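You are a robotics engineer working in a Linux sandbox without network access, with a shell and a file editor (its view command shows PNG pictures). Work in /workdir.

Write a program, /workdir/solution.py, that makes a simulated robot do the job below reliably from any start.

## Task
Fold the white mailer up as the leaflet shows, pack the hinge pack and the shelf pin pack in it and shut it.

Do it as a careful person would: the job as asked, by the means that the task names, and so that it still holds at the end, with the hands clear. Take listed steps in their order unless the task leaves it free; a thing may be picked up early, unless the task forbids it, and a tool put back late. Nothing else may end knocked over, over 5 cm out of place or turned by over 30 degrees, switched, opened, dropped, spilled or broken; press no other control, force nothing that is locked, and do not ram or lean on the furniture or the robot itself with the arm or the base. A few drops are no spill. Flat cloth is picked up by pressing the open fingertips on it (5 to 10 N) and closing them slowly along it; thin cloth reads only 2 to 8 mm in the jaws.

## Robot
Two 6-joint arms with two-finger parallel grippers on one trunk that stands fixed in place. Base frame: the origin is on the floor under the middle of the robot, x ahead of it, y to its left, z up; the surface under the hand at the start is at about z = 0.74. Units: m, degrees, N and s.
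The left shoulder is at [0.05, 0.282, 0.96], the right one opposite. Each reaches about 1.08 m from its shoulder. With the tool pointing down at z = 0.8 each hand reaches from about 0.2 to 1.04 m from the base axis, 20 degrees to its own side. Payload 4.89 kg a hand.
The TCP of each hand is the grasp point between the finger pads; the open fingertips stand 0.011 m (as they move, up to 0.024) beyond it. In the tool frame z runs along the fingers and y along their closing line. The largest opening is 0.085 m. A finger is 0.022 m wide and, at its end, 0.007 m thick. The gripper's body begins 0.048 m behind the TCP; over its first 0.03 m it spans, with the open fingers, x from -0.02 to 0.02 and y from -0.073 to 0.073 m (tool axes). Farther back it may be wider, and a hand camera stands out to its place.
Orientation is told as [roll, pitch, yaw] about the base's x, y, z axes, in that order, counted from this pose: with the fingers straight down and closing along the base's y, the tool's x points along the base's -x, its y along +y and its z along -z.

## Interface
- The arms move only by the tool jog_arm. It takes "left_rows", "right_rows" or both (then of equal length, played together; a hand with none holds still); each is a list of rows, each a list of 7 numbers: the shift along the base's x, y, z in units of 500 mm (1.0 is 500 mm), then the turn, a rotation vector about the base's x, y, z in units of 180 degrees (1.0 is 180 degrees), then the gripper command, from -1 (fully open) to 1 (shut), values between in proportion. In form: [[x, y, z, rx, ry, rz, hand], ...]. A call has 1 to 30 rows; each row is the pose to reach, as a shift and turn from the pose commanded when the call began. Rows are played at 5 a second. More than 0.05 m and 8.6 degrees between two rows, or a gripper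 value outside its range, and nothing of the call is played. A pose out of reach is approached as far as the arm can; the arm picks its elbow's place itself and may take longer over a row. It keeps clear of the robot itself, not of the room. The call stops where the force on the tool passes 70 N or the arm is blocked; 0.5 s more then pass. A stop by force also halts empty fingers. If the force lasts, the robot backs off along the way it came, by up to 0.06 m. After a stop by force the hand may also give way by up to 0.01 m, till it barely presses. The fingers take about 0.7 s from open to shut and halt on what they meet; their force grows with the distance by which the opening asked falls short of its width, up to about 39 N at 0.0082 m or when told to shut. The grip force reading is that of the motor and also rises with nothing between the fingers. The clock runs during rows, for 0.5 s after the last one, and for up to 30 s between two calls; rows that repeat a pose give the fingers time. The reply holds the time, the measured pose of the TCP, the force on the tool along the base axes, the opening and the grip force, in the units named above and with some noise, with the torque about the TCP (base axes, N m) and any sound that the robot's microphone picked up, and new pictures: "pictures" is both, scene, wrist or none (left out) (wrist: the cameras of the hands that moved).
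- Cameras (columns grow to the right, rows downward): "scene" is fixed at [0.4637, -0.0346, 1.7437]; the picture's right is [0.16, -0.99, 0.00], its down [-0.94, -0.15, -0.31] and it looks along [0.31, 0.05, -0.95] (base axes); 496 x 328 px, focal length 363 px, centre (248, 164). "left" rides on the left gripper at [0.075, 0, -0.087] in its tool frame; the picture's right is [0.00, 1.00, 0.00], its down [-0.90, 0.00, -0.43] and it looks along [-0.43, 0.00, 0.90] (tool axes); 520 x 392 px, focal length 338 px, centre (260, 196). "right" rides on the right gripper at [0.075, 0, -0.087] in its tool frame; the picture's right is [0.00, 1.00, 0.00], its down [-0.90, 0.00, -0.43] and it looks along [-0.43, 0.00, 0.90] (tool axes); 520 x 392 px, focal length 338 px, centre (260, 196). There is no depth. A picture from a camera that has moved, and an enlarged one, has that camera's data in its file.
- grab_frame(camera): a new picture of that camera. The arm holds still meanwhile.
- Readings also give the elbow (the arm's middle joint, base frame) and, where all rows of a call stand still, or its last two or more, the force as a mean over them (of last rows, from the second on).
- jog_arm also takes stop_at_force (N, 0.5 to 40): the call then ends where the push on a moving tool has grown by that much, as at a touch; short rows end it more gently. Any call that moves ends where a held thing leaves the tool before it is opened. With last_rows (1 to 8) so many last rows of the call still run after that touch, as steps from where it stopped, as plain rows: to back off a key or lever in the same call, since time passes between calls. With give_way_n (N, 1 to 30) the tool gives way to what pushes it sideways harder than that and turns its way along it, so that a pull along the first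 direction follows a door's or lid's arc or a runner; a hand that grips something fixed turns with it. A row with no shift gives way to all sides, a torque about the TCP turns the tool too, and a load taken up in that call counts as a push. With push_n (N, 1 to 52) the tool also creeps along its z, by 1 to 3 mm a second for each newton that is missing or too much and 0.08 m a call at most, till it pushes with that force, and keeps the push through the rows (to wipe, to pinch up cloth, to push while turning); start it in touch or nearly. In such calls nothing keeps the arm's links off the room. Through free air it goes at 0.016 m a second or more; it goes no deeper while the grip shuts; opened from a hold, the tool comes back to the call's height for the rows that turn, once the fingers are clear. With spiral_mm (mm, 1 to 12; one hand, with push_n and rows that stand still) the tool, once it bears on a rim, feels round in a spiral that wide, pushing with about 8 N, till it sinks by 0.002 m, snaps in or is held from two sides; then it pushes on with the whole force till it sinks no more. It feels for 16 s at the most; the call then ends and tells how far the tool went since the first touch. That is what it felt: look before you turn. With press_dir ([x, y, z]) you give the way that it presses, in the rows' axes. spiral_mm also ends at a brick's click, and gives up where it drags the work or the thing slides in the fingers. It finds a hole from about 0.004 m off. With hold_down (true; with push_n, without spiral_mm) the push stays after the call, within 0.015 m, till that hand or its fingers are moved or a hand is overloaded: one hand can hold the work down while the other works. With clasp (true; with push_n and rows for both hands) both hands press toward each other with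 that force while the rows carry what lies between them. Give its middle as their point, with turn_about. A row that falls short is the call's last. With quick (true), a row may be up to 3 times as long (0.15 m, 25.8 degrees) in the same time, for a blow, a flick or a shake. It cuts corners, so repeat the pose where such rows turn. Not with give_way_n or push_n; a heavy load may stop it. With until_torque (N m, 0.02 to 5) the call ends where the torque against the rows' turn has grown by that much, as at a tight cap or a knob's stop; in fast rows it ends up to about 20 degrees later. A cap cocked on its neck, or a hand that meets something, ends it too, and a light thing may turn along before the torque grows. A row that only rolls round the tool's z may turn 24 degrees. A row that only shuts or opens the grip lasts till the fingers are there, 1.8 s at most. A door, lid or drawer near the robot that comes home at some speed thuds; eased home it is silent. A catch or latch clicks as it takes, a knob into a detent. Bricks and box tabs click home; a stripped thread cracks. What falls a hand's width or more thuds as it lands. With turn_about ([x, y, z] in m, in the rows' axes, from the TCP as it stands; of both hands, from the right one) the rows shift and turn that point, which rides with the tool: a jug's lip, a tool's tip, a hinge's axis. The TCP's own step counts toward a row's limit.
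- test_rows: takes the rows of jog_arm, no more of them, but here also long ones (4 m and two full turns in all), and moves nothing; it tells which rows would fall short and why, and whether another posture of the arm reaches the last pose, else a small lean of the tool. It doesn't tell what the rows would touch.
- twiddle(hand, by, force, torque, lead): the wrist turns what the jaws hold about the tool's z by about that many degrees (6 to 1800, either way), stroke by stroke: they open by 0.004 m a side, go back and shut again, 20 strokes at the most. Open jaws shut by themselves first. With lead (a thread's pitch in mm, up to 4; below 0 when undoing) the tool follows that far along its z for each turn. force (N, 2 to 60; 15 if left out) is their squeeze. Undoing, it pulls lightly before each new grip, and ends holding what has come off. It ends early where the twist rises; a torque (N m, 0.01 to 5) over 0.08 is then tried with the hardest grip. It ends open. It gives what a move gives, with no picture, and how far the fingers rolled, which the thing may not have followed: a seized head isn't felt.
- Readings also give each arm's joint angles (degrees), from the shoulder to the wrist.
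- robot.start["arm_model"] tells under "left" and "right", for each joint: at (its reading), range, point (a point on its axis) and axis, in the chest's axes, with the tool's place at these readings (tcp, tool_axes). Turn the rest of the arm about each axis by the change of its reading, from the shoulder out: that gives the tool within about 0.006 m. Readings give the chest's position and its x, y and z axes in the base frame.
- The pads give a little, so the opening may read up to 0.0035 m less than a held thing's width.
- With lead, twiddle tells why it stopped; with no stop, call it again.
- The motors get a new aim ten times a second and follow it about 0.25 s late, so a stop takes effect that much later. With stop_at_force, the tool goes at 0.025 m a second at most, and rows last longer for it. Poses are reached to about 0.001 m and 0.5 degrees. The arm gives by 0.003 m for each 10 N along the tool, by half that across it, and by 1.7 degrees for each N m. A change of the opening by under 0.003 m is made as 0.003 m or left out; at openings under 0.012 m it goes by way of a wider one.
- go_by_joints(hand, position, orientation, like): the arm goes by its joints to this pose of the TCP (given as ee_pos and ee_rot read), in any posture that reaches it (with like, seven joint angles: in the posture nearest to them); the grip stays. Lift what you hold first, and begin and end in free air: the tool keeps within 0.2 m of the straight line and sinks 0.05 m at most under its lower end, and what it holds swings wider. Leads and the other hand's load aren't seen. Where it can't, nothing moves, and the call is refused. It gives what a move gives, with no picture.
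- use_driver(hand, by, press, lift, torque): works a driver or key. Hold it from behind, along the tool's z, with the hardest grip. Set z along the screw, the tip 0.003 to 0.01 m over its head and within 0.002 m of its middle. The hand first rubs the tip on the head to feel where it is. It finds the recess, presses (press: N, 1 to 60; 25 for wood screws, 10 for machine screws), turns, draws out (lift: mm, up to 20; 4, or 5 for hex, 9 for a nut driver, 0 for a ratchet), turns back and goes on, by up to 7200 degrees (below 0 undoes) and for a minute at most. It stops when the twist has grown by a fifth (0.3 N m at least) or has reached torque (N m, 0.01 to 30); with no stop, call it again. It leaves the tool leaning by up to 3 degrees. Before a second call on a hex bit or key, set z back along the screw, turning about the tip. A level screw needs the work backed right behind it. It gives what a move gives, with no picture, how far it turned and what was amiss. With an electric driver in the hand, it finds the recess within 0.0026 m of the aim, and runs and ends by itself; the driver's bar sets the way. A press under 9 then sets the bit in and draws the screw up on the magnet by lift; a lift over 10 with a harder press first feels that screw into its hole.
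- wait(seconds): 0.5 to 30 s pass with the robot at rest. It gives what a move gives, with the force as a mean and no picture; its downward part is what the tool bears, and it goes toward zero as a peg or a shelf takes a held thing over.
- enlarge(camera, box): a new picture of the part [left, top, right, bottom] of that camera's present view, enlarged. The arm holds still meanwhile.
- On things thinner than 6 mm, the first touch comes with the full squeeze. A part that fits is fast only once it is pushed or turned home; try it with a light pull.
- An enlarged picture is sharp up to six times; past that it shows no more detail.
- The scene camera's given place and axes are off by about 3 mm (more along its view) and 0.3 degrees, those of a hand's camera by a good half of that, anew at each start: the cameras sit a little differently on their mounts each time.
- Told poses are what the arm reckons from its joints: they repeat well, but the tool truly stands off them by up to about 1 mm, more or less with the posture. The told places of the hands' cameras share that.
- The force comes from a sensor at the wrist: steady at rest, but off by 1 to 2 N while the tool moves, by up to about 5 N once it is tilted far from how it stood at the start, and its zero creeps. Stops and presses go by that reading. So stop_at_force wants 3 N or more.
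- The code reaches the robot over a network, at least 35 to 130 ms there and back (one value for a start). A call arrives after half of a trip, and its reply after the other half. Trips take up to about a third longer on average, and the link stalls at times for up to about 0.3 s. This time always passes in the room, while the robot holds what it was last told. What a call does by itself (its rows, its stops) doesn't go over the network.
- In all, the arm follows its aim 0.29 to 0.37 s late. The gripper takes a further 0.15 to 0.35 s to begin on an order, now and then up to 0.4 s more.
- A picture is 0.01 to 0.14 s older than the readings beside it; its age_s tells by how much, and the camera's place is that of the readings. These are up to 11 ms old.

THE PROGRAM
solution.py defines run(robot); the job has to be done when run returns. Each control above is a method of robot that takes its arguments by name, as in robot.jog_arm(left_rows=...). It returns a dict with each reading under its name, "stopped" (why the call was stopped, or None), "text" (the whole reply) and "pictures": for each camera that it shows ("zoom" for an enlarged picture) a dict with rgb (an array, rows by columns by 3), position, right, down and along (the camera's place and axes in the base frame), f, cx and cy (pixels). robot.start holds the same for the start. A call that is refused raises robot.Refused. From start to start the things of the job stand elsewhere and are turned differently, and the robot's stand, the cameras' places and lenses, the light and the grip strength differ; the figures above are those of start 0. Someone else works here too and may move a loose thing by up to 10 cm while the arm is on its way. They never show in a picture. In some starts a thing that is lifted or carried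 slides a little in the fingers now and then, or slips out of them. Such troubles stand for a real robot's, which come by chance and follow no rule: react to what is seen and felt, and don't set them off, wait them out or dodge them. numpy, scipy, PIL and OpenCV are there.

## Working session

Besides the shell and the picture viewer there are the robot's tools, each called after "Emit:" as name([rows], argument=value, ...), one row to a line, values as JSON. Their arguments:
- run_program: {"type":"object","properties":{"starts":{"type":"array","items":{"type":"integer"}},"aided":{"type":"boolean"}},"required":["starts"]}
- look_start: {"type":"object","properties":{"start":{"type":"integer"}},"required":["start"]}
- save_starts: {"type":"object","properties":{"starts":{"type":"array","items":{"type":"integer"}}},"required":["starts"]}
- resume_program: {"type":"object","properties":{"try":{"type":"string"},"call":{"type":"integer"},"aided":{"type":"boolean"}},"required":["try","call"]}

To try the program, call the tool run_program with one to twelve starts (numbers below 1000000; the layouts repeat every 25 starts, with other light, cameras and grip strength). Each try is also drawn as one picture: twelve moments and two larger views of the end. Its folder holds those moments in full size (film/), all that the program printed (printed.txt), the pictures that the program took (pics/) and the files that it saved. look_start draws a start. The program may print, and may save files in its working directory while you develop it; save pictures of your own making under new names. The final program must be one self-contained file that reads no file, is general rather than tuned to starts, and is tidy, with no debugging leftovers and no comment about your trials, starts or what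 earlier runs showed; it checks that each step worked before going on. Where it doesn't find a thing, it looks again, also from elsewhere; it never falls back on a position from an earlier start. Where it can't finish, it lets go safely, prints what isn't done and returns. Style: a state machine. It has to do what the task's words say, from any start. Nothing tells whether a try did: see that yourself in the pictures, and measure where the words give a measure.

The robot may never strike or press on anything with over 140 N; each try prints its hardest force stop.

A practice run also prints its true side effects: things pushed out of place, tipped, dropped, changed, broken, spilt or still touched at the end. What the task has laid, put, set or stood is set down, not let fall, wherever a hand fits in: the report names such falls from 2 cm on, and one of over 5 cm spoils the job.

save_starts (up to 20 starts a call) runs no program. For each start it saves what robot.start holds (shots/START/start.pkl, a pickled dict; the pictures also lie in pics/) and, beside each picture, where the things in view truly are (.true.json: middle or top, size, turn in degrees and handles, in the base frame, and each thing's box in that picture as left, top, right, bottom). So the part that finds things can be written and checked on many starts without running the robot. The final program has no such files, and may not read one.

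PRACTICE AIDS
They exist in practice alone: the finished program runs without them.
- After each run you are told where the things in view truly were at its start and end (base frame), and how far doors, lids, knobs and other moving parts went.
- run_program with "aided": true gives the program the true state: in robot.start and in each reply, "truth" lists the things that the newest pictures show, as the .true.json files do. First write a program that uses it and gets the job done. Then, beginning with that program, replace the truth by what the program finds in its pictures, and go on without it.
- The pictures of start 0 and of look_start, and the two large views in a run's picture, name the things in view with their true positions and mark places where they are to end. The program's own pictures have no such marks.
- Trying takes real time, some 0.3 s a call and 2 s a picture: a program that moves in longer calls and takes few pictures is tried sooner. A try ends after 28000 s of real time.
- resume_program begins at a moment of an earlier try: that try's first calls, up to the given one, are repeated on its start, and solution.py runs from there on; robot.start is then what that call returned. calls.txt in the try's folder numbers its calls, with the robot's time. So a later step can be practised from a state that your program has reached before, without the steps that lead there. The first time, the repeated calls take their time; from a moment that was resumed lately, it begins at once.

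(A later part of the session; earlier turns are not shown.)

```bash
cd /workdir && cat src/e_job.py
```

```text
# ---------------------------------------------------------------- the job

OVERHANGING, SETTLED = 68, 100      # from the table's edge to the middle of the base, at first and later
FARTHEST = 775                      # the x up to which a hand gets behind the box
PACK_PLACES = {'hinge pack': V(-28, 4, CARD), 'shelf pin pack': V(29, 4, CARD)}
SPRUNG_SIDE = {'outer wall': 52, 'wall top': 50, 'inner wall': 68}      # bent over, but not locked
STEPS = {'back_wall': 'raising the back wall', 'front_wall': 'raising the front wall', 'ears': 'folding the ears in',
         'side_walls': 'locking the side walls', 'pack': 'packing the packs', 'flaps': "folding the lid's flaps",
         'shut': 'shutting the lid'}


class Job:
    """Each state looks at what is still to do, does a part of it, and names the next state."""

    def __init__(self, robot):
        self.arms = Arms(robot)
        self.z, self.edge, self.ends = TABLE_Z, None, {}
        self.table_colours, self.mounts = {}, {}
        self.mailer, self.packs, self.packed = None, {}, set()
        self.views, self.doubtful, self.fixed = [], [], set()
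        self.tries, self.held = {}, None
        self.to_do = dict(STEPS)

    # ------------------------------------------------------------ looking

    def view(self, camera, box=None):
        if box is None:
            picture = self.arms.call('grab_frame', camera=camera)['pictures'][camera]
        else:
            picture = self.arms.call('enlarge', camera=camera, box=box)['pictures']['zoom']
        view = View(camera, picture, self.arms.grippers(camera), self.table_colours.get(camera))
        view.remount(self.mounts.get(camera, np.zeros(6)))
        self.table_colours.setdefault(camera, view.table_colour)
        return view

    def raise_hands(self, goals):
        """Lifts the hands over everything on the table and takes them to their goals."""
        arms, ways = self.arms, {}
        height = 250 if self.mailer and self.mailer.get('back wall') > 5 else 60
        for s in goals:
            u, v, z = arms.pose(s)[0]
            ways[s] = [to((u, v, z + 50)), to((u, v, max(z + 50, height)), RX(20) @ DOWN)] if z < height - 10 else []
        try:
            arms.move_both({s: ways[s] + [goal] for s, goal in goals.items()})
        except OutOfReach:
            for s, goal in goals.items():
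                for waypoint in ways[s] + [goal]:
                    with suppress(OutOfReach):
                        arms.move(s, [waypoint])

    def look(self, eye, target, roll=0):
        """Both hands' views; eye and target are those of the right hand, and the left one mirrors them."""
        self.raise_hands({s: looking(V(*eye) * (s, 1, 1), V(*target) * (s, 1, 1), roll * s) for s in SIDES})
        return [self.view(side) for side in SIDES.values()]

    def at_table(self, x=0):
        self.arms.work_at((x, 0, self.z), -90)

    def at_mailer(self):
        self.arms.work_at(self.mailer.origin(), self.mailer.yaw)

    def overview(self):
        """The fixed camera's view, with the arms out of its way."""
        self.at_table()
        self.raise_hands({s: to((480 * s, 380, 300), DOWN, 0) for s in SIDES})
        return self.view('scene')

    def on_table(self, x, y):
        """Whether a place is on the table and not in the box."""
        c, s = cos_sin(self.mailer.yaw)
        dx, dy = x - self.mailer.x, y - self.mailer.y
        in_box = (abs(c * dx + s * dy) < HALF_WIDTH) & (abs(c * dy - s * dx) < HALF_DEPTH) & bool(self.fixed)
        return (x > self.edge) & (x < self.edge + 560) & (y < self.ends[-1]) & (y > -self.ends[1]) & ~in_box

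    def look_at_mailer(self, attempt):
        """One hand looks from nearer the robot than the other, so that no wall is edge-on to both."""
        if self.mailer.get('back wall') > 5:
            self.at_mailer()
            eyes = (((-130, -250, 350), (130, -120, 380)), ((-200, -110, 450), (200, -260, 420)))[attempt]
            goals = {s: looking(V(*eye), (10 * s, 10, 40)) for s, eye in zip(SIDES, eyes)}
        else:
            self.at_table(self.edge + OVERHANGING)
            eye = ((120, -30, 430), (200, -90, 470))[attempt]
            goals = {s: looking(V(*eye) * (s, 1, 1), (20 * s, 60, 0)) for s in SIDES}
        self.raise_hands(goals)
        return [self.view(side) for side in SIDES.values()]

    def find_mailer(self, views, mailer):
        """Searches the whole table for a mailer that is folded like the given one."""
        guesses = search_mailer(views, mailer.changed({'x': 760, 'y': 0, 'yaw': -90}), 300, 180, 14)
        guesses = [fit_mailer(views, guess, {'x': 20, 'y': 20, 'yaw': 10}, (6, 3, 2)) for guess in guesses]
        best = max(guesses, key=lambda guess: surplus(views, guess))
        if surplus(views, best) < 10:
            raise Failed('the mailer is not seen on the table')
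        self.mailer = best

    def inspect(self):
        """Measures the mailer anew, unless nothing has been touched since the last look."""
        for attempt in range(0 if self.views else 2):
            views = self.look_at_mailer(attempt)
            found = recognise(views, self.mailer, self.doubtful, self.fixed)
            if found:
                self.mailer, self.views, self.doubtful = found, views, []
                break
        if not self.views:
            self.begin('finding the mailer')
            self.find_mailer([self.overview()], self.mailer)
            return self.inspect()
        self.at_mailer()
        return self.mailer

    def begin(self, task, limit=4, folds=None):
        """Counts a try at a task, and notes the angles that it should leave."""
        self.tries[task] = self.tries.get(task, 0) + 1
        if self.tries[task] > limit:
            raise GivenUp(f'{task} did not succeed in {limit} tries')
        self.views = []
        if folds:
            self.expect(folds)

    def expect(self, folds):
        self.mailer = self.mailer.changed(folds)
        self.doubtful = list(dict.fromkeys([*self.doubtful, *folds]))
        self.fixed -= set(folds)

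    def fix(self, creases):
        """Notes that these creases are locked at a right angle."""
        self.fixed.update(creases)
        self.mailer = self.mailer.changed(dict.fromkeys(self.fixed, 90))
        self.doubtful = [name for name in self.doubtful if name not in self.fixed]

    def seek_pack(self, name):
        """Looks for a pack all over the table: with the fixed camera, then with those of the hands."""
        scene = self.overview()
        for spot in find_spots(scene, self.z, self.on_table):
            half = V(90, 60) * scene.f / np.linalg.norm(spot - scene.eye)
            middle = np.clip(scene.project(spot), half, 2 * scene.centre - half)
            self.note_packs([self.view('scene', [*map(float, middle - half), *map(float, middle + half)])])
            if len(self.packs) + len(self.packed) == len(PACKS):
                return
        self.at_table(self.edge)
        for u, v in ((400, 90), (400, 270), (140, 270), (140, 90)):
            if name not in self.packs:
                self.note_packs(self.look((u, min(v - 110, FARTHEST - 30 - self.edge), 370), (u, v, 0)))
        if name not in self.packs:
            raise Failed(f'the {name} is not seen on the table')

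    def note_packs(self, views):
        for name in PACKS:
            for view in views:
                if name not in self.packs and name not in self.packed:
                    pack = find_pack(view, name, self.z, self.on_table)
                    if pack:
                        self.packs[name] = pack

    # ------------------------------------------------------------ handling the packs

    def grasp_for(self, s, pack, any_way):
        """A grip within reach: (yaw of its frame, tilt, width). It is across the pack unless any_way allows more."""
        heading = np.degrees(np.arctan2(pack.foot[1] + 330 * s, pack.foot[0]))
        for quarter in (0, 1) if any_way else (0,):
            yaw = heading - 90 + wrap(pack.yaw + 90 * quarter - heading, 180)
            self.arms.work_at(pack.foot, yaw)
            for tilt in (15, 30):
                tip, axes, *_ = self.grip(tilt)
                if self.arms.reaches(s, [to(tip - 130 * axes[:, 2], axes), to(tip + (0, 6, 0)), to(tip + (0, 6, 35))]):
                    return yaw, tilt, pack.size[1 - quarter]
        return None

    @staticmethod
    def grip(tilt, lift=0, opening=None):
        """The hand round a pack whose foot is at the origin, or so far above it."""
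        axes = RX(tilt) @ DOWN
        return to(V(0, 2, bulk(axes) + 4.5 + lift), axes, opening)

    def pick(self, s, name, any_way):
        """Lifts a pack, looking at it twice on the way down; gives the grip's tilt and width."""
        arms, pack = self.arms, self.packs.pop(name)
        grasp = self.grasp_for(s, pack, any_way)
        if not grasp:
            raise Failed(f'the {name} is out of reach')
        yaw, tilt, width = grasp
        tip, axes, *_ = self.grip(tilt)
        arms.move(s, [to(tip + (0, -60, 240), axes, WIDE)])
        for distance in (130, 50):
            arms.move(s, [to(tip - distance * axes[:, 2])])
            seen = find_pack(self.view(SIDES[s]), name, self.z, self.on_table)
            if not seen or np.linalg.norm(seen.foot - pack.foot) > 25 or abs(wrap(seen.yaw - pack.yaw, 180)) > 20:
                if seen:
                    self.packs[name] = seen
                raise Failed(f'the {name} is no longer where it was')
            yaw, pack = yaw + wrap(seen.yaw - pack.yaw, 180), seen
            arms.work_at(pack.foot, yaw)
        opening = min(WIDE, width + 26)
        arms.move(s, [to(tip + (0, -3, 22), axes, opening)] + STILL)
        if arms.move(s, [to(tip)], stop_at_force=8):
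            raise Failed(f'the fingers met something beside the {name}')
        arms.move(s, [to(opening=width - 4), to(), to(opening=0)] + STILL * 3)
        self.held = s, tilt, pack.foot, yaw
        self.carry(s, name, width, [self.grip(tilt, 25)])
        return tilt, width

    def carry(self, s, name, width, waypoints):
        for way in (None, waypoints):
            if way:
                self.arms.move(s, way, 150)
            if abs(self.arms.opening(s) - width + 1) > 6:
                raise Failed(f'the {name} is not between the fingers')

    def set_down(self, s, name, tilt, width):
        """Lowers the pack on to the origin until it bears there, and lets go."""
        arms = self.arms
        self.carry(s, name, width, [self.grip(tilt, 25)])
        arms.move(s, [self.grip(tilt, -4)], stop_at_force=4)
        tip, axes, _ = arms.pose(s)
        self.held = None
        arms.move(s, [to(opening=width + 8)] + STILL * 3)
        arms.move(s, [to(tip - 30 * axes[:, 2], speed=80), to(tip - 90 * axes[:, 2])])

    def move_aside(self, name):
        """Lays a pack beside the place of work, lengthwise along x."""
        s = -1 if self.packs[name].foot[1] > 0 else 1
        place = self.free_place(s, name)
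        tilt, width = self.pick(s, name, any_way=True)
        self.arms.work_at(place, -90 if width < PACKS[name][0] else -90 - 90 * s)
        self.set_down(s, name, tilt, width)
        seen = find_pack(self.view(SIDES[s]), name, self.z, self.on_table)
        if seen:
            self.packs[name] = seen

    def swept_outline(self):
        """Points of the mailer's outline on its way to the place of work."""
        axes, shifts = self.mailer.placed()
        outline = np.einsum('kij,kj->ki', axes[RIM_PANEL, :, :2], RIM_PLACE) + shifts[RIM_PANEL]
        return np.vstack([outline + t * self.way_to_edge() for t in np.linspace(0, 1, 6)])[:, :2]

    def way_to_edge(self):
        middle = self.mailer.origin() + RZ(self.mailer.yaw) @ BLANK_MIDDLE
        return V(self.edge + OVERHANGING + BLANK_MIDDLE[1], 0, self.z) - middle

    def in_the_way(self, place, margin):
        return abs(place[1]) < 290 + margin or np.linalg.norm(self.swept_outline() - place[:2], axis=1).min() < margin

    def free_place(self, s, name):
        for out in (385, 420, 455, 490):
            for back in (110, 170, 230, 60):
                place = V(self.edge + back, -s * out, self.z)
                if (out < self.ends[s] - 50 and not self.in_the_way(place, 75)
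                        and all(np.linalg.norm(pack.foot - place) > 110
                                for pack in self.packs.values() if pack.name != name)):
                    return place
        raise Failed('there is no free place for a pack')

    # ------------------------------------------------------------ the states

    def survey(self):
        self.begin('finding the mailer and the table')
        views = [self.overview()]
        if self.tries['finding the mailer and the table'] > 1:
            views = self.look((150, 520, 500), (50, 700, 0))
        self.find_mailer(views, Mailer(0, 0, 0, self.z))
        edge = find_table_edge(views[0], self.z)
        if edge is None:
            raise Failed('the edge of the table is not seen')
        self.at_table(edge)
        sides = self.look((400, 30, 430), (400, 85, 0))
        edges = [find_table_edge(view, self.z, edge - 70, edge + 80) for view in sides]
        if None in edges or np.ptp(edges) > 10:
            raise Failed('the edge of the table is not seen from both hands')
        self.edge = np.mean(edges)
        self.ends = {s: find_table_end(view, self.z, self.edge, s) for s, view in zip(SIDES, sides)}
        self.note_packs(sides)
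        return self.make_room

    def make_room(self):
        for name in PACKS:
            if name not in self.packs:
                self.begin('finding the packs', 8)
                self.seek_pack(name)
        for name, pack in self.packs.items():
            if self.in_the_way(pack.foot, 60):
                self.begin(f'moving the {name} aside', 6)
                self.move_aside(name)
                return self.make_room
        return self.align

    def align(self):
        """Slides the blank under two fingertips until its front wall overhangs the table's edge."""
        arms, mailer = self.arms, self.inspect()
        way, twist = self.way_to_edge(), wrap(-90 - mailer.yaw)
        if abs(twist) < 2 and abs(way[0]) < 4 and abs(way[1]) < 15:
            return self.back_wall if self.mounts else self.calibrate
        self.begin('sliding the blank to the edge', 20)
        # The fingers slip on the card, so it follows them by about half.
        twist = np.clip(twist / 0.45, -120, 120) if np.linalg.norm(way) < 70 else 0
        way *= min(1 / 0.55, 90 / np.linalg.norm(way))
        middle, apart = (V(0, 0, 0), 125) if mailer.get('back wall') > 20 else (BLANK_MIDDLE, 90)
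        arms.work_at(mailer.origin() + RZ(mailer.yaw) @ middle, -90)
        axes = {s: RY(22 * s) @ RX(12) @ DOWN for s in SIDES}
        on_card = CARD + bulk(axes[1])

        def finger(s, part, z):
            return way @ arms.axes * (part - 0.22) + RZ(twist * (part - 0.5)) @ V(apart * s, 0, 0) + (0, 0, z)

        arms.move_both({s: [to(finger(s, 0, 60), axes[s], 0), to(finger(s, 0, on_card + 3))] for s in SIDES})
        arms.move_both({s: STILL * 4 for s in SIDES}, push_n=6, press_dir=[0, 0, -1])
        heights = {s: arms.tip(s)[2] for s in SIDES}
        parts = np.linspace(0, 1, int(abs(twist) / 12) + 3)[1:]
        arms.move_both({s: [to(finger(s, part, heights[s])) for part in parts] + STILL for s in SIDES}, 60,
                       push_n=6, press_dir=[0, 0, -1], stop_at_force=25)
        arms.move_both({s: [to(arms.pose(s)[0] + (0, 0, 20))] for s in SIDES})
        yaw = mailer.yaw + 0.45 * twist
        x, y, _ = arms.origin + 0.55 * way - RZ(yaw) @ middle
        self.mailer = mailer.changed({'x': x, 'y': y, 'yaw': yaw})
        return self.align

    def calibrate(self):
        """The flat blank, seen from two places by each hand, shows how the cameras really sit."""
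        self.inspect()
        views = self.views + self.look((230, 40, 270), (120, 40, 0), 80)
        mounts = dict.fromkeys(SIDES.values())
        mailer = fit_mailer(views, self.mailer, {'x': 20, 'y': 20, 'yaw': 10}, mounts=mounts)
        expected, seen = agreement(views, mailer)
        if seen < 0.85 * expected:
            self.begin('checking the cameras')
            return self.align
        self.mailer, self.mounts = mailer, mounts
        edges = [find_table_edge(view, self.z, self.edge - 25, self.edge + 25) for view in views]
        self.edge = np.median([edge for edge in edges if edge] or [self.edge])
        return self.back_wall

    def overhangs(self):
        return abs(self.mailer.x - self.edge - OVERHANGING) < 8 and abs(wrap(self.mailer.yaw + 90)) < 5

    def back_wall(self):
        angle = self.inspect().get('back wall')
        if angle > 65:
            return self.front_wall
        if angle < 12 and not self.overhangs():
            return self.align
        self.begin('raising the back wall', folds={'back wall': 80})
        self.mailer.angles.setdefault('lid', 0)
        fold_back_wall(self.arms, angle)
        return self.back_wall

    def front_wall(self):
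        angle = self.inspect().get('front wall')
        if angle > (82 if self.tries.get('raising the front wall', 0) < 2 else 75):
            return self.ears
        if angle < 25 and not self.overhangs():
            return self.align
        self.begin('raising the front wall',
                   folds={'front wall': 87, 'left front ear': BENT_BACK, 'right front ear': BENT_BACK})
        fold_front_wall(self.arms, angle)
        return self.front_wall

    def hold_front_wall(self, s, y=None):
        """Takes the mailer by its front wall, and brings it back from the table's edge to where both hands reach it."""
        mailer = self.mailer
        place = mailer.changed({'x': min(self.edge + SETTLED, FARTHEST), 'yaw': np.clip(mailer.yaw, -93, -87),
                                'y': np.clip(mailer.y, -15, 15) if y is None else y})
        take_front_wall(self.arms, s, mailer.get('front wall'), 33 if self.packed else 26, place)
        self.mailer = place

    def settled(self):
        return -20 < self.mailer.x - min(self.edge + SETTLED, FARTHEST) < 10 and abs(wrap(self.mailer.yaw + 90)) < 7

    def slide_box(self, y):
        self.begin('sliding the box', 6)
        s = -1 if y > self.mailer.y else 1
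        self.hold_front_wall(s, y)
        leave_front_wall(self.arms, s)

    def ears(self):
        mailer = self.inspect()
        for s in (1, -1):
            ears = {f'{SIDES[s]} {name} ear': end for name, end in (('back', 1), ('front', -1))}
            ears = {name: end for name, end in ears.items() if mailer.get(name) < 72}
            if ears:
                self.begin(f'folding the {SIDES[s]} ears in', folds=dict.fromkeys(ears, 90))
                self.hold_front_wall(-s)
                for end in ears.values():
                    fold_ear(self.arms, s, end, 90 - mailer.get('back wall') if end > 0 else 0)
                leave_front_wall(self.arms, -s)
                return self.ears
        return self.side_walls

    def side_walls(self):
        arms, mailer = self.arms, self.inspect()
        loose = [s for s in (1, -1) if f'{SIDES[s]} inner wall' not in self.fixed
                 or mailer.get(f'{SIDES[s]} outer wall') < 80]
        if not loose:
            self.fix(name for name in PANELS if name.endswith(('wall', 'ear')))
            return self.pack
        if abs(mailer.y) > 30 or not self.settled():
            self.slide_box(0)
            return self.side_walls
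        self.begin('folding the side walls')
        wall = mailer.get('back wall')
        if len(loose) == 1:
            arms.move(-loose[0], [to((-EAR_CREASE * loose[0], -40, 100), ASTRIDE, 26)])
        for s in loose:
            outer, top, inner = folds = [f'{SIDES[s]} {name}' for name in SPRUNG_SIDE]
            sprung, first = mailer.get(outer) > 25, s != loose[-1]
            if not first:
                take_side_wall(arms, -s)
                if len(loose) == 2:
                    leave_side(arms, s)
            elif sprung:
                take_ears(arms, -s)
            else:
                self.expect({'back wall': 80})
                draw_back_wall_up(arms, s, wall)
                take_ears(arms, -s)
                leave_side(arms, s)
            self.expect(dict(zip(folds, SPRUNG_SIDE.values())))
            (catch_side if sprung else raise_side)(arms, s)
            if first and sprung:
                leave_side(arms, -s)
                draw_back_wall_up(arms, -s, wall)
            lock_side(arms, s, sprung)
            self.expect({outer: 90, 'front wall': 90, 'back wall': 90})
            self.fix([top, inner])
        for hand in (-s, s):
            leave_side(arms, hand)
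        return self.side_walls

    def pack(self):
        arms, mailer = self.arms, self.inspect()
        self.packed = {name for name in PACKS if max(area_in_box(view, name, mailer) for view in self.views) > 100}
        for name, place in PACK_PLACES.items():
            if name in self.packed:
                self.packs.pop(name, None)
                continue
            if name not in self.packs:
                self.begin('finding the packs', 8)
                self.seek_pack(name)
                return self.pack
            y = self.packs[name].foot[1]
            s = -1 if y > mailer.y else 1
            short_of_room = s * (np.clip(y + 290 * s, -200, 200) - mailer.y)
            if short_of_room > 15 or not self.settled():
                self.slide_box(mailer.y + s * max(short_of_room, 0))
                return self.pack
            self.begin(f'packing the {name}', 6)
            tilt, width = self.pick(s, name, any_way=False)
            arms.work_at(mailer.origin() + RZ(mailer.yaw) @ place, mailer.yaw)
            tip, axes, *_ = self.grip(tilt)
            beside = 170 * s - place[0]
            clear_of_the_wing = to(tip + (arms.pose(s)[0][0], -12, 25), axes)
            self.carry(s, name, width, [clear_of_the_wing, to(tip + (beside + 25 * s, -12, 25)), to(tip + (beside, -12, 70))])
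            self.carry(s, name, width, [to(tip + (0, -5, 70)), to(tip + (0, 0, 60))])
            self.set_down(s, name, tilt, width)
            return self.pack
        return self.flaps

    def flaps(self):
        arms, mailer = self.arms, self.inspect()
        lid = mailer.get('back wall') + mailer.get('lid') - 90
        for s in (1, -1):
            name = f'{SIDES[s]} lid wing'
            if mailer.get(name) < 86:
                self.begin(f'folding the {name}', folds={name: 95})
                self.hold_front_wall(-s)
                fold_wing(arms, s, lid)
                leave_front_wall(arms, -s)
                return self.flaps
        if mailer.get('tuck flap') < 50:
            self.begin('folding the tuck flap', folds={'tuck flap': 63})
            self.hold_front_wall(1)
            fold_tuck_flap(arms, lid, mailer.get('tuck flap'))
            leave_front_wall(arms, 1)
            return self.flaps
        return self.shut

    def shut(self):
        lid = self.inspect().get('lid')
        if lid > 85:
            return None
        if lid < 20 and (abs(self.mailer.y) > 30 or not self.settled()):
            self.slide_box(0)
            return self.shut
        self.begin('shutting the lid', folds={'lid': 91, 'tuck flap': 88})
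        shut_lid(self.arms, lid)
        return self.shut

    # ------------------------------------------------------------ the machine

    def put_back(self):
        """Lowers a pack that is still between the fingers on to the place that it was taken from."""
        arms, (s, tilt, foot, yaw), self.held = self.arms, self.held, None
        if arms.opening(s) > 12:
            arms.move(s, [to((*arms.pose(s)[0][:2], 85))])
            arms.work_at(foot, yaw)
            arms.move(s, [self.grip(tilt, 75), self.grip(tilt, 30)], 150)
            arms.move(s, [self.grip(tilt, -4)], stop_at_force=4)

    def let_go(self):
        """Opens the fingers a little and draws both hands back along them."""
        arms, self.views = self.arms, []
        for s in SIDES:
            arms.follow(s)
        if self.held:
            with suppress(Failed):
                self.put_back()
        for s in SIDES:
            tip, axes, _ = arms.pose(s)
            if tip[2] < 240:
                with suppress(Failed):
                    arms.move(s, [to(opening=min(WIDE, arms.opening(s) + 20))] + STILL * 2
                              + [to(tip - 70 * axes[:, 2], speed=100)])

    def stand_clear(self):
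        self.let_go()
        self.at_table()
        with suppress(Failed):
            self.raise_hands({s: to((300 * s, 450, 350), DOWN) for s in SIDES})

    def work(self):
        state, troubles = self.survey, 0
        while state:
            try:
                following = state()
            except (Failed, ValueError, cv2.error) as trouble:
                troubles += 1
                print(f'In "{state.__name__}", {trouble}.')
                if troubles > 14:
                    raise GivenUp('too many steps went wrong')
                self.let_go()
            else:
                if following not in (state, self.align):
                    self.to_do.pop(state.__name__, None)
                state = following


def run(robot):
    job = Job(robot)
    try:
        job.work()
        print('The mailer is folded, packed and shut.')
    except GivenUp as reason:
        job.stand_clear()
        print(f'Given up, since {reason}. Not done: {", ".join(job.to_do.values())}.')
```

```bash
cd /workdir && cat src/c_arms.py
```

```text
# ---------------------------------------------------------------- moving

class Failed(Exception):
    """A step did not come out as it should."""


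class OutOfReach(Failed):
    """A hand did not get to its place."""


class GivenUp(Exception):
    """The job cannot be finished."""


TOOL_AT_ZERO = np.diag([-1.0, 1.0, -1.0])
DOWN = RZ(90) @ TOOL_AT_ZERO    # fingers down, closing along u, camera towards the robot
CAMERA_PLACE = V(75, 0, -111)   # in the tool's axes, from the shut fingertips
WIDE = 85


def to(tip=None, axes=None, opening=None, speed=None):
    """A waypoint; what is left out stays as it is."""
    return tip, axes, opening, speed


STILL = [to()]


def tip_length(opening):
    """How far the fingertips stand beyond the TCP."""
    return 24 - 53.8 * (0.9962 - np.sqrt(1 - (opening / 114.3 - 0.087) ** 2))


def leaning(tilt, towards, roll=0):
    """The hand with its wrist tilted towards a direction (0 is +u, 90 is +v)."""
    return RZ(towards + 90) @ RX(tilt) @ RZ(roll - towards - 90) @ DOWN


def bulk(axes, direction=V(0, 0, 1)):
    """How far the corners of the shut fingertips stand out from their middle in a direction."""
    return 11 * abs(direction @ axes[:, 0]) + 6.5 * abs(direction @ axes[:, 1])


def pushing(point, normal, axes, outward=None, overlap=0):
    """The shut fingertips against a panel's back at a point, to push it along its normal.

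    Where the fingers lie across the panel's border, outward leads to it and overlap is its distance.
    """
    shank = -axes[:, 2]
    across_border = overlap * max(0, normal @ shank) / max(shank @ outward, 0.3) if overlap else 0
    return to(point - normal * (bulk(axes, normal) + across_border + CARD / 2), axes, 0)


def looking(eye, target, roll=0):
    """The pose that puts the camera at eye, with the target in the part of its picture that the fingers leave free."""
    gaze = (V(*target) - eye) / np.linalg.norm(V(*target) - eye)
    x = np.cross(RZ(roll) @ DOWN[:, 1], gaze)
    x /= np.linalg.norm(x)
    axes = np.column_stack([x, np.cross(gaze, x), gaze]) @ RY(13.5)
    return to(eye - axes @ CAMERA_PLACE, axes, 0)


def gripper_shape(opening, whole):
    """Convex parts round the fingers (or the whole gripper), in the tool's axes from the fingertips."""
    def slab(half_width, outline):
        return V(*[(x, y, -back) for x in (-half_width, half_width) for y, back in outline])

    h = opening / 2
    finger = [(h - 2, -2), (h + 9, -2), (h + 16, 38), (h - 2, 42)]
    links = [(h, 40), (h + 16, 37), (h + 34, 48), (66 + h / 4, 85), (40, 110), (0, 100)]
    parts = [slab(width, [(s * y, back) for y, back in outline])
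             for s in SIDES for width, outline in ((13.5, finger), (18, links))]
    if whole:
        parts += [slab(48, [(-48, 90), (48, 90), (-60, 330), (60, 330)]),
                  slab(32, [(-26, 90), (26, 90), (-26, 145), (26, 145)]) + (70, 0, 0)]
    return parts


class Arms:
    """Both arms, moved along waypoints in a work frame. A hand is -1 (left) or 1 (right)."""

    def __init__(self, robot):
        self.robot, self.reply = robot, robot.start
        self.origin, self.axes = V(0, 0, TABLE_Z), RZ(-90)
        self.aim = {s: (*self.measured(s), self.opening(s)) for s in SIDES}
        self.clicks = 0

    def call(self, control, **arguments):
        try:
            reply = getattr(self.robot, control)(**arguments)
        except self.robot.Refused as refusal:
            raise Failed(f'the robot refused a call: {refusal}')
        if 'left_ee_pos' in reply:
            self.reply = reply
        self.clicks += 'click' in str(reply.get('heard'))
        return reply

    def work_at(self, origin, yaw):
        self.origin, self.axes = V(*origin), RZ(yaw)

    def measured(self, s):
        turned = Rotation.from_euler('xyz', self.reply[SIDES[s] + '_ee_rot'], degrees=True).as_matrix()
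        return 1000 * V(*self.reply[SIDES[s] + '_ee_pos']), turned @ TOOL_AT_ZERO

    def opening(self, s):
        return 1000 * self.reply[SIDES[s] + '_gripper_width']

    def local(self, tcp, axes, opening):
        return (tcp + axes[:, 2] * tip_length(opening) - self.origin) @ self.axes, self.axes.T @ axes, opening

    def tip(self, s):
        """Where the fingertips are."""
        return self.local(*self.measured(s), self.opening(s))[0]

    def pose(self, s):
        """The pose that the hand was last told."""
        return self.local(*self.aim[s])

    def follow(self, s):
        """Takes the pose that the hand has as the one it was told."""
        self.aim[s] = (*self.measured(s), self.aim[s][2])

    def grippers(self, camera):
        """The grippers' parts as that camera may see them, in the base frame."""
        parts = []
        for s, side in SIDES.items():
            tcp, axes = self.measured(s)
            tip = tcp + axes[:, 2] * tip_length(self.opening(s))
            parts += [tip + part @ axes.T for part in gripper_shape(self.opening(s), side != camera)]
        return parts

    def path(self, s, waypoints, speed, turn_rate=40):
        """The poses of the TCP in the base frame, five to a second."""
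        poses, now = [], self.pose(s)
        for *goal, own_speed in waypoints:
            tip, axes, opening = now
            now = [old if new is None else new for old, new in zip(now, goal)]
            shift, swing = V(*now[0]) - tip, Rotation.from_matrix(now[1] @ axes.T).as_rotvec()
            seconds = max((np.linalg.norm(shift) + 24 * np.linalg.norm(swing)) / (own_speed or speed),
                          np.degrees(np.linalg.norm(swing)) / turn_rate, abs(now[2] - opening) / 125)
            count = max(1, int(np.ceil(5 * seconds - 1e-6)))
            for t in np.arange(1, count + 1) / count:
                turned = self.axes @ Rotation.from_rotvec(swing * t).as_matrix() @ axes
                width = opening + (now[2] - opening) * t
                poses.append((self.origin + self.axes @ (tip + shift * t) - turned[:, 2] * tip_length(width),
                              turned, width))
            now[0] = V(*now[0])
        return poses

    def rows(self, s, poses):
        tcp, axes, _ = self.aim[s]
        return [[*map(float, (place - tcp) / 500),
                 *map(float, Rotation.from_matrix(turned @ axes.T).as_rotvec() / np.pi),
                 float(np.clip(1 - 2 * opening / WIDE, -1, 1))] for place, turned, opening in poses]

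    def move_both(self, ways, speed=220, **options):
        """Takes each hand through its waypoints. True if a touch that was asked for ended the move."""
        paths = {s: self.path(s, way, speed) for s, way in ways.items()}
        length = max(map(len, paths.values()))
        paths = {s: path + path[-1:] * (length - len(path)) for s, path in paths.items()}
        done = 0
        while done < length:
            end = min(length, done + 30)
            while end > done + 1 and any(Rotation.from_matrix(pose[1] @ self.aim[s][1].T).magnitude() > 2.9
                                         for s in paths for pose in paths[s][done:end]):
                end -= 1
            rows = {SIDES[s] + '_rows': self.rows(s, paths[s][done:end]) for s in paths}
            stopped = self.call('jog_arm', **rows, **options)['stopped']
            slid_off = bool(stopped) and 'left the tool' in stopped
            if slid_off:
                row = re.search(r'row (\d+)', stopped)
                end = min(end, done + max(1, int(row.group(1)))) if row else end
            short = [s for s in paths if np.linalg.norm(self.measured(s)[0] - paths[s][end - 1][0]) > 22]
            for s in paths:
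                self.aim[s] = paths[s][end - 1]
                if stopped or short or 'push_n' in options:
                    self.follow(s)
            if short and not stopped and 'push_n' not in options:
                raise OutOfReach('a hand did not get to its place')
            if stopped and not slid_off:
                if 'stop_at_force' in options:
                    return True
                raise Failed(f'a move was stopped: {stopped}')
            done = min(end, length - 1) if slid_off and end > done + 1 else end
        return False

    def move(self, s, waypoints, speed=220, **options):
        return self.move_both({s: waypoints}, speed, **options)

    def reaches(self, s, waypoints):
        reply = self.call('test_rows', **{SIDES[s] + '_rows': self.rows(s, self.path(s, waypoints, 5000, 5000))})
        return 'fall short' not in reply['text']

    def wait(self, seconds):
        self.call('wait', seconds=seconds)

    def hold_down(self, s, u, v, axes):
        """Presses the card on the table, and keeps pressing while the other hand works."""
        self.move(s, [to((u, v, CARD + bulk(axes) + 3), axes, 0)], 120)
        self.move(s, STILL * 5, push_n=22, hold_down=True, press_dir=[0, 0, -1])
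        if abs(self.tip(s)[2] - bulk(axes) - CARD) > 6:
            raise Failed('the mailer is not under the hand')

    def lift_off(self, s, shift):
        self.move(s, [to(self.pose(s)[0] + shift)] + STILL * 2, 200)
        self.follow(s)
```

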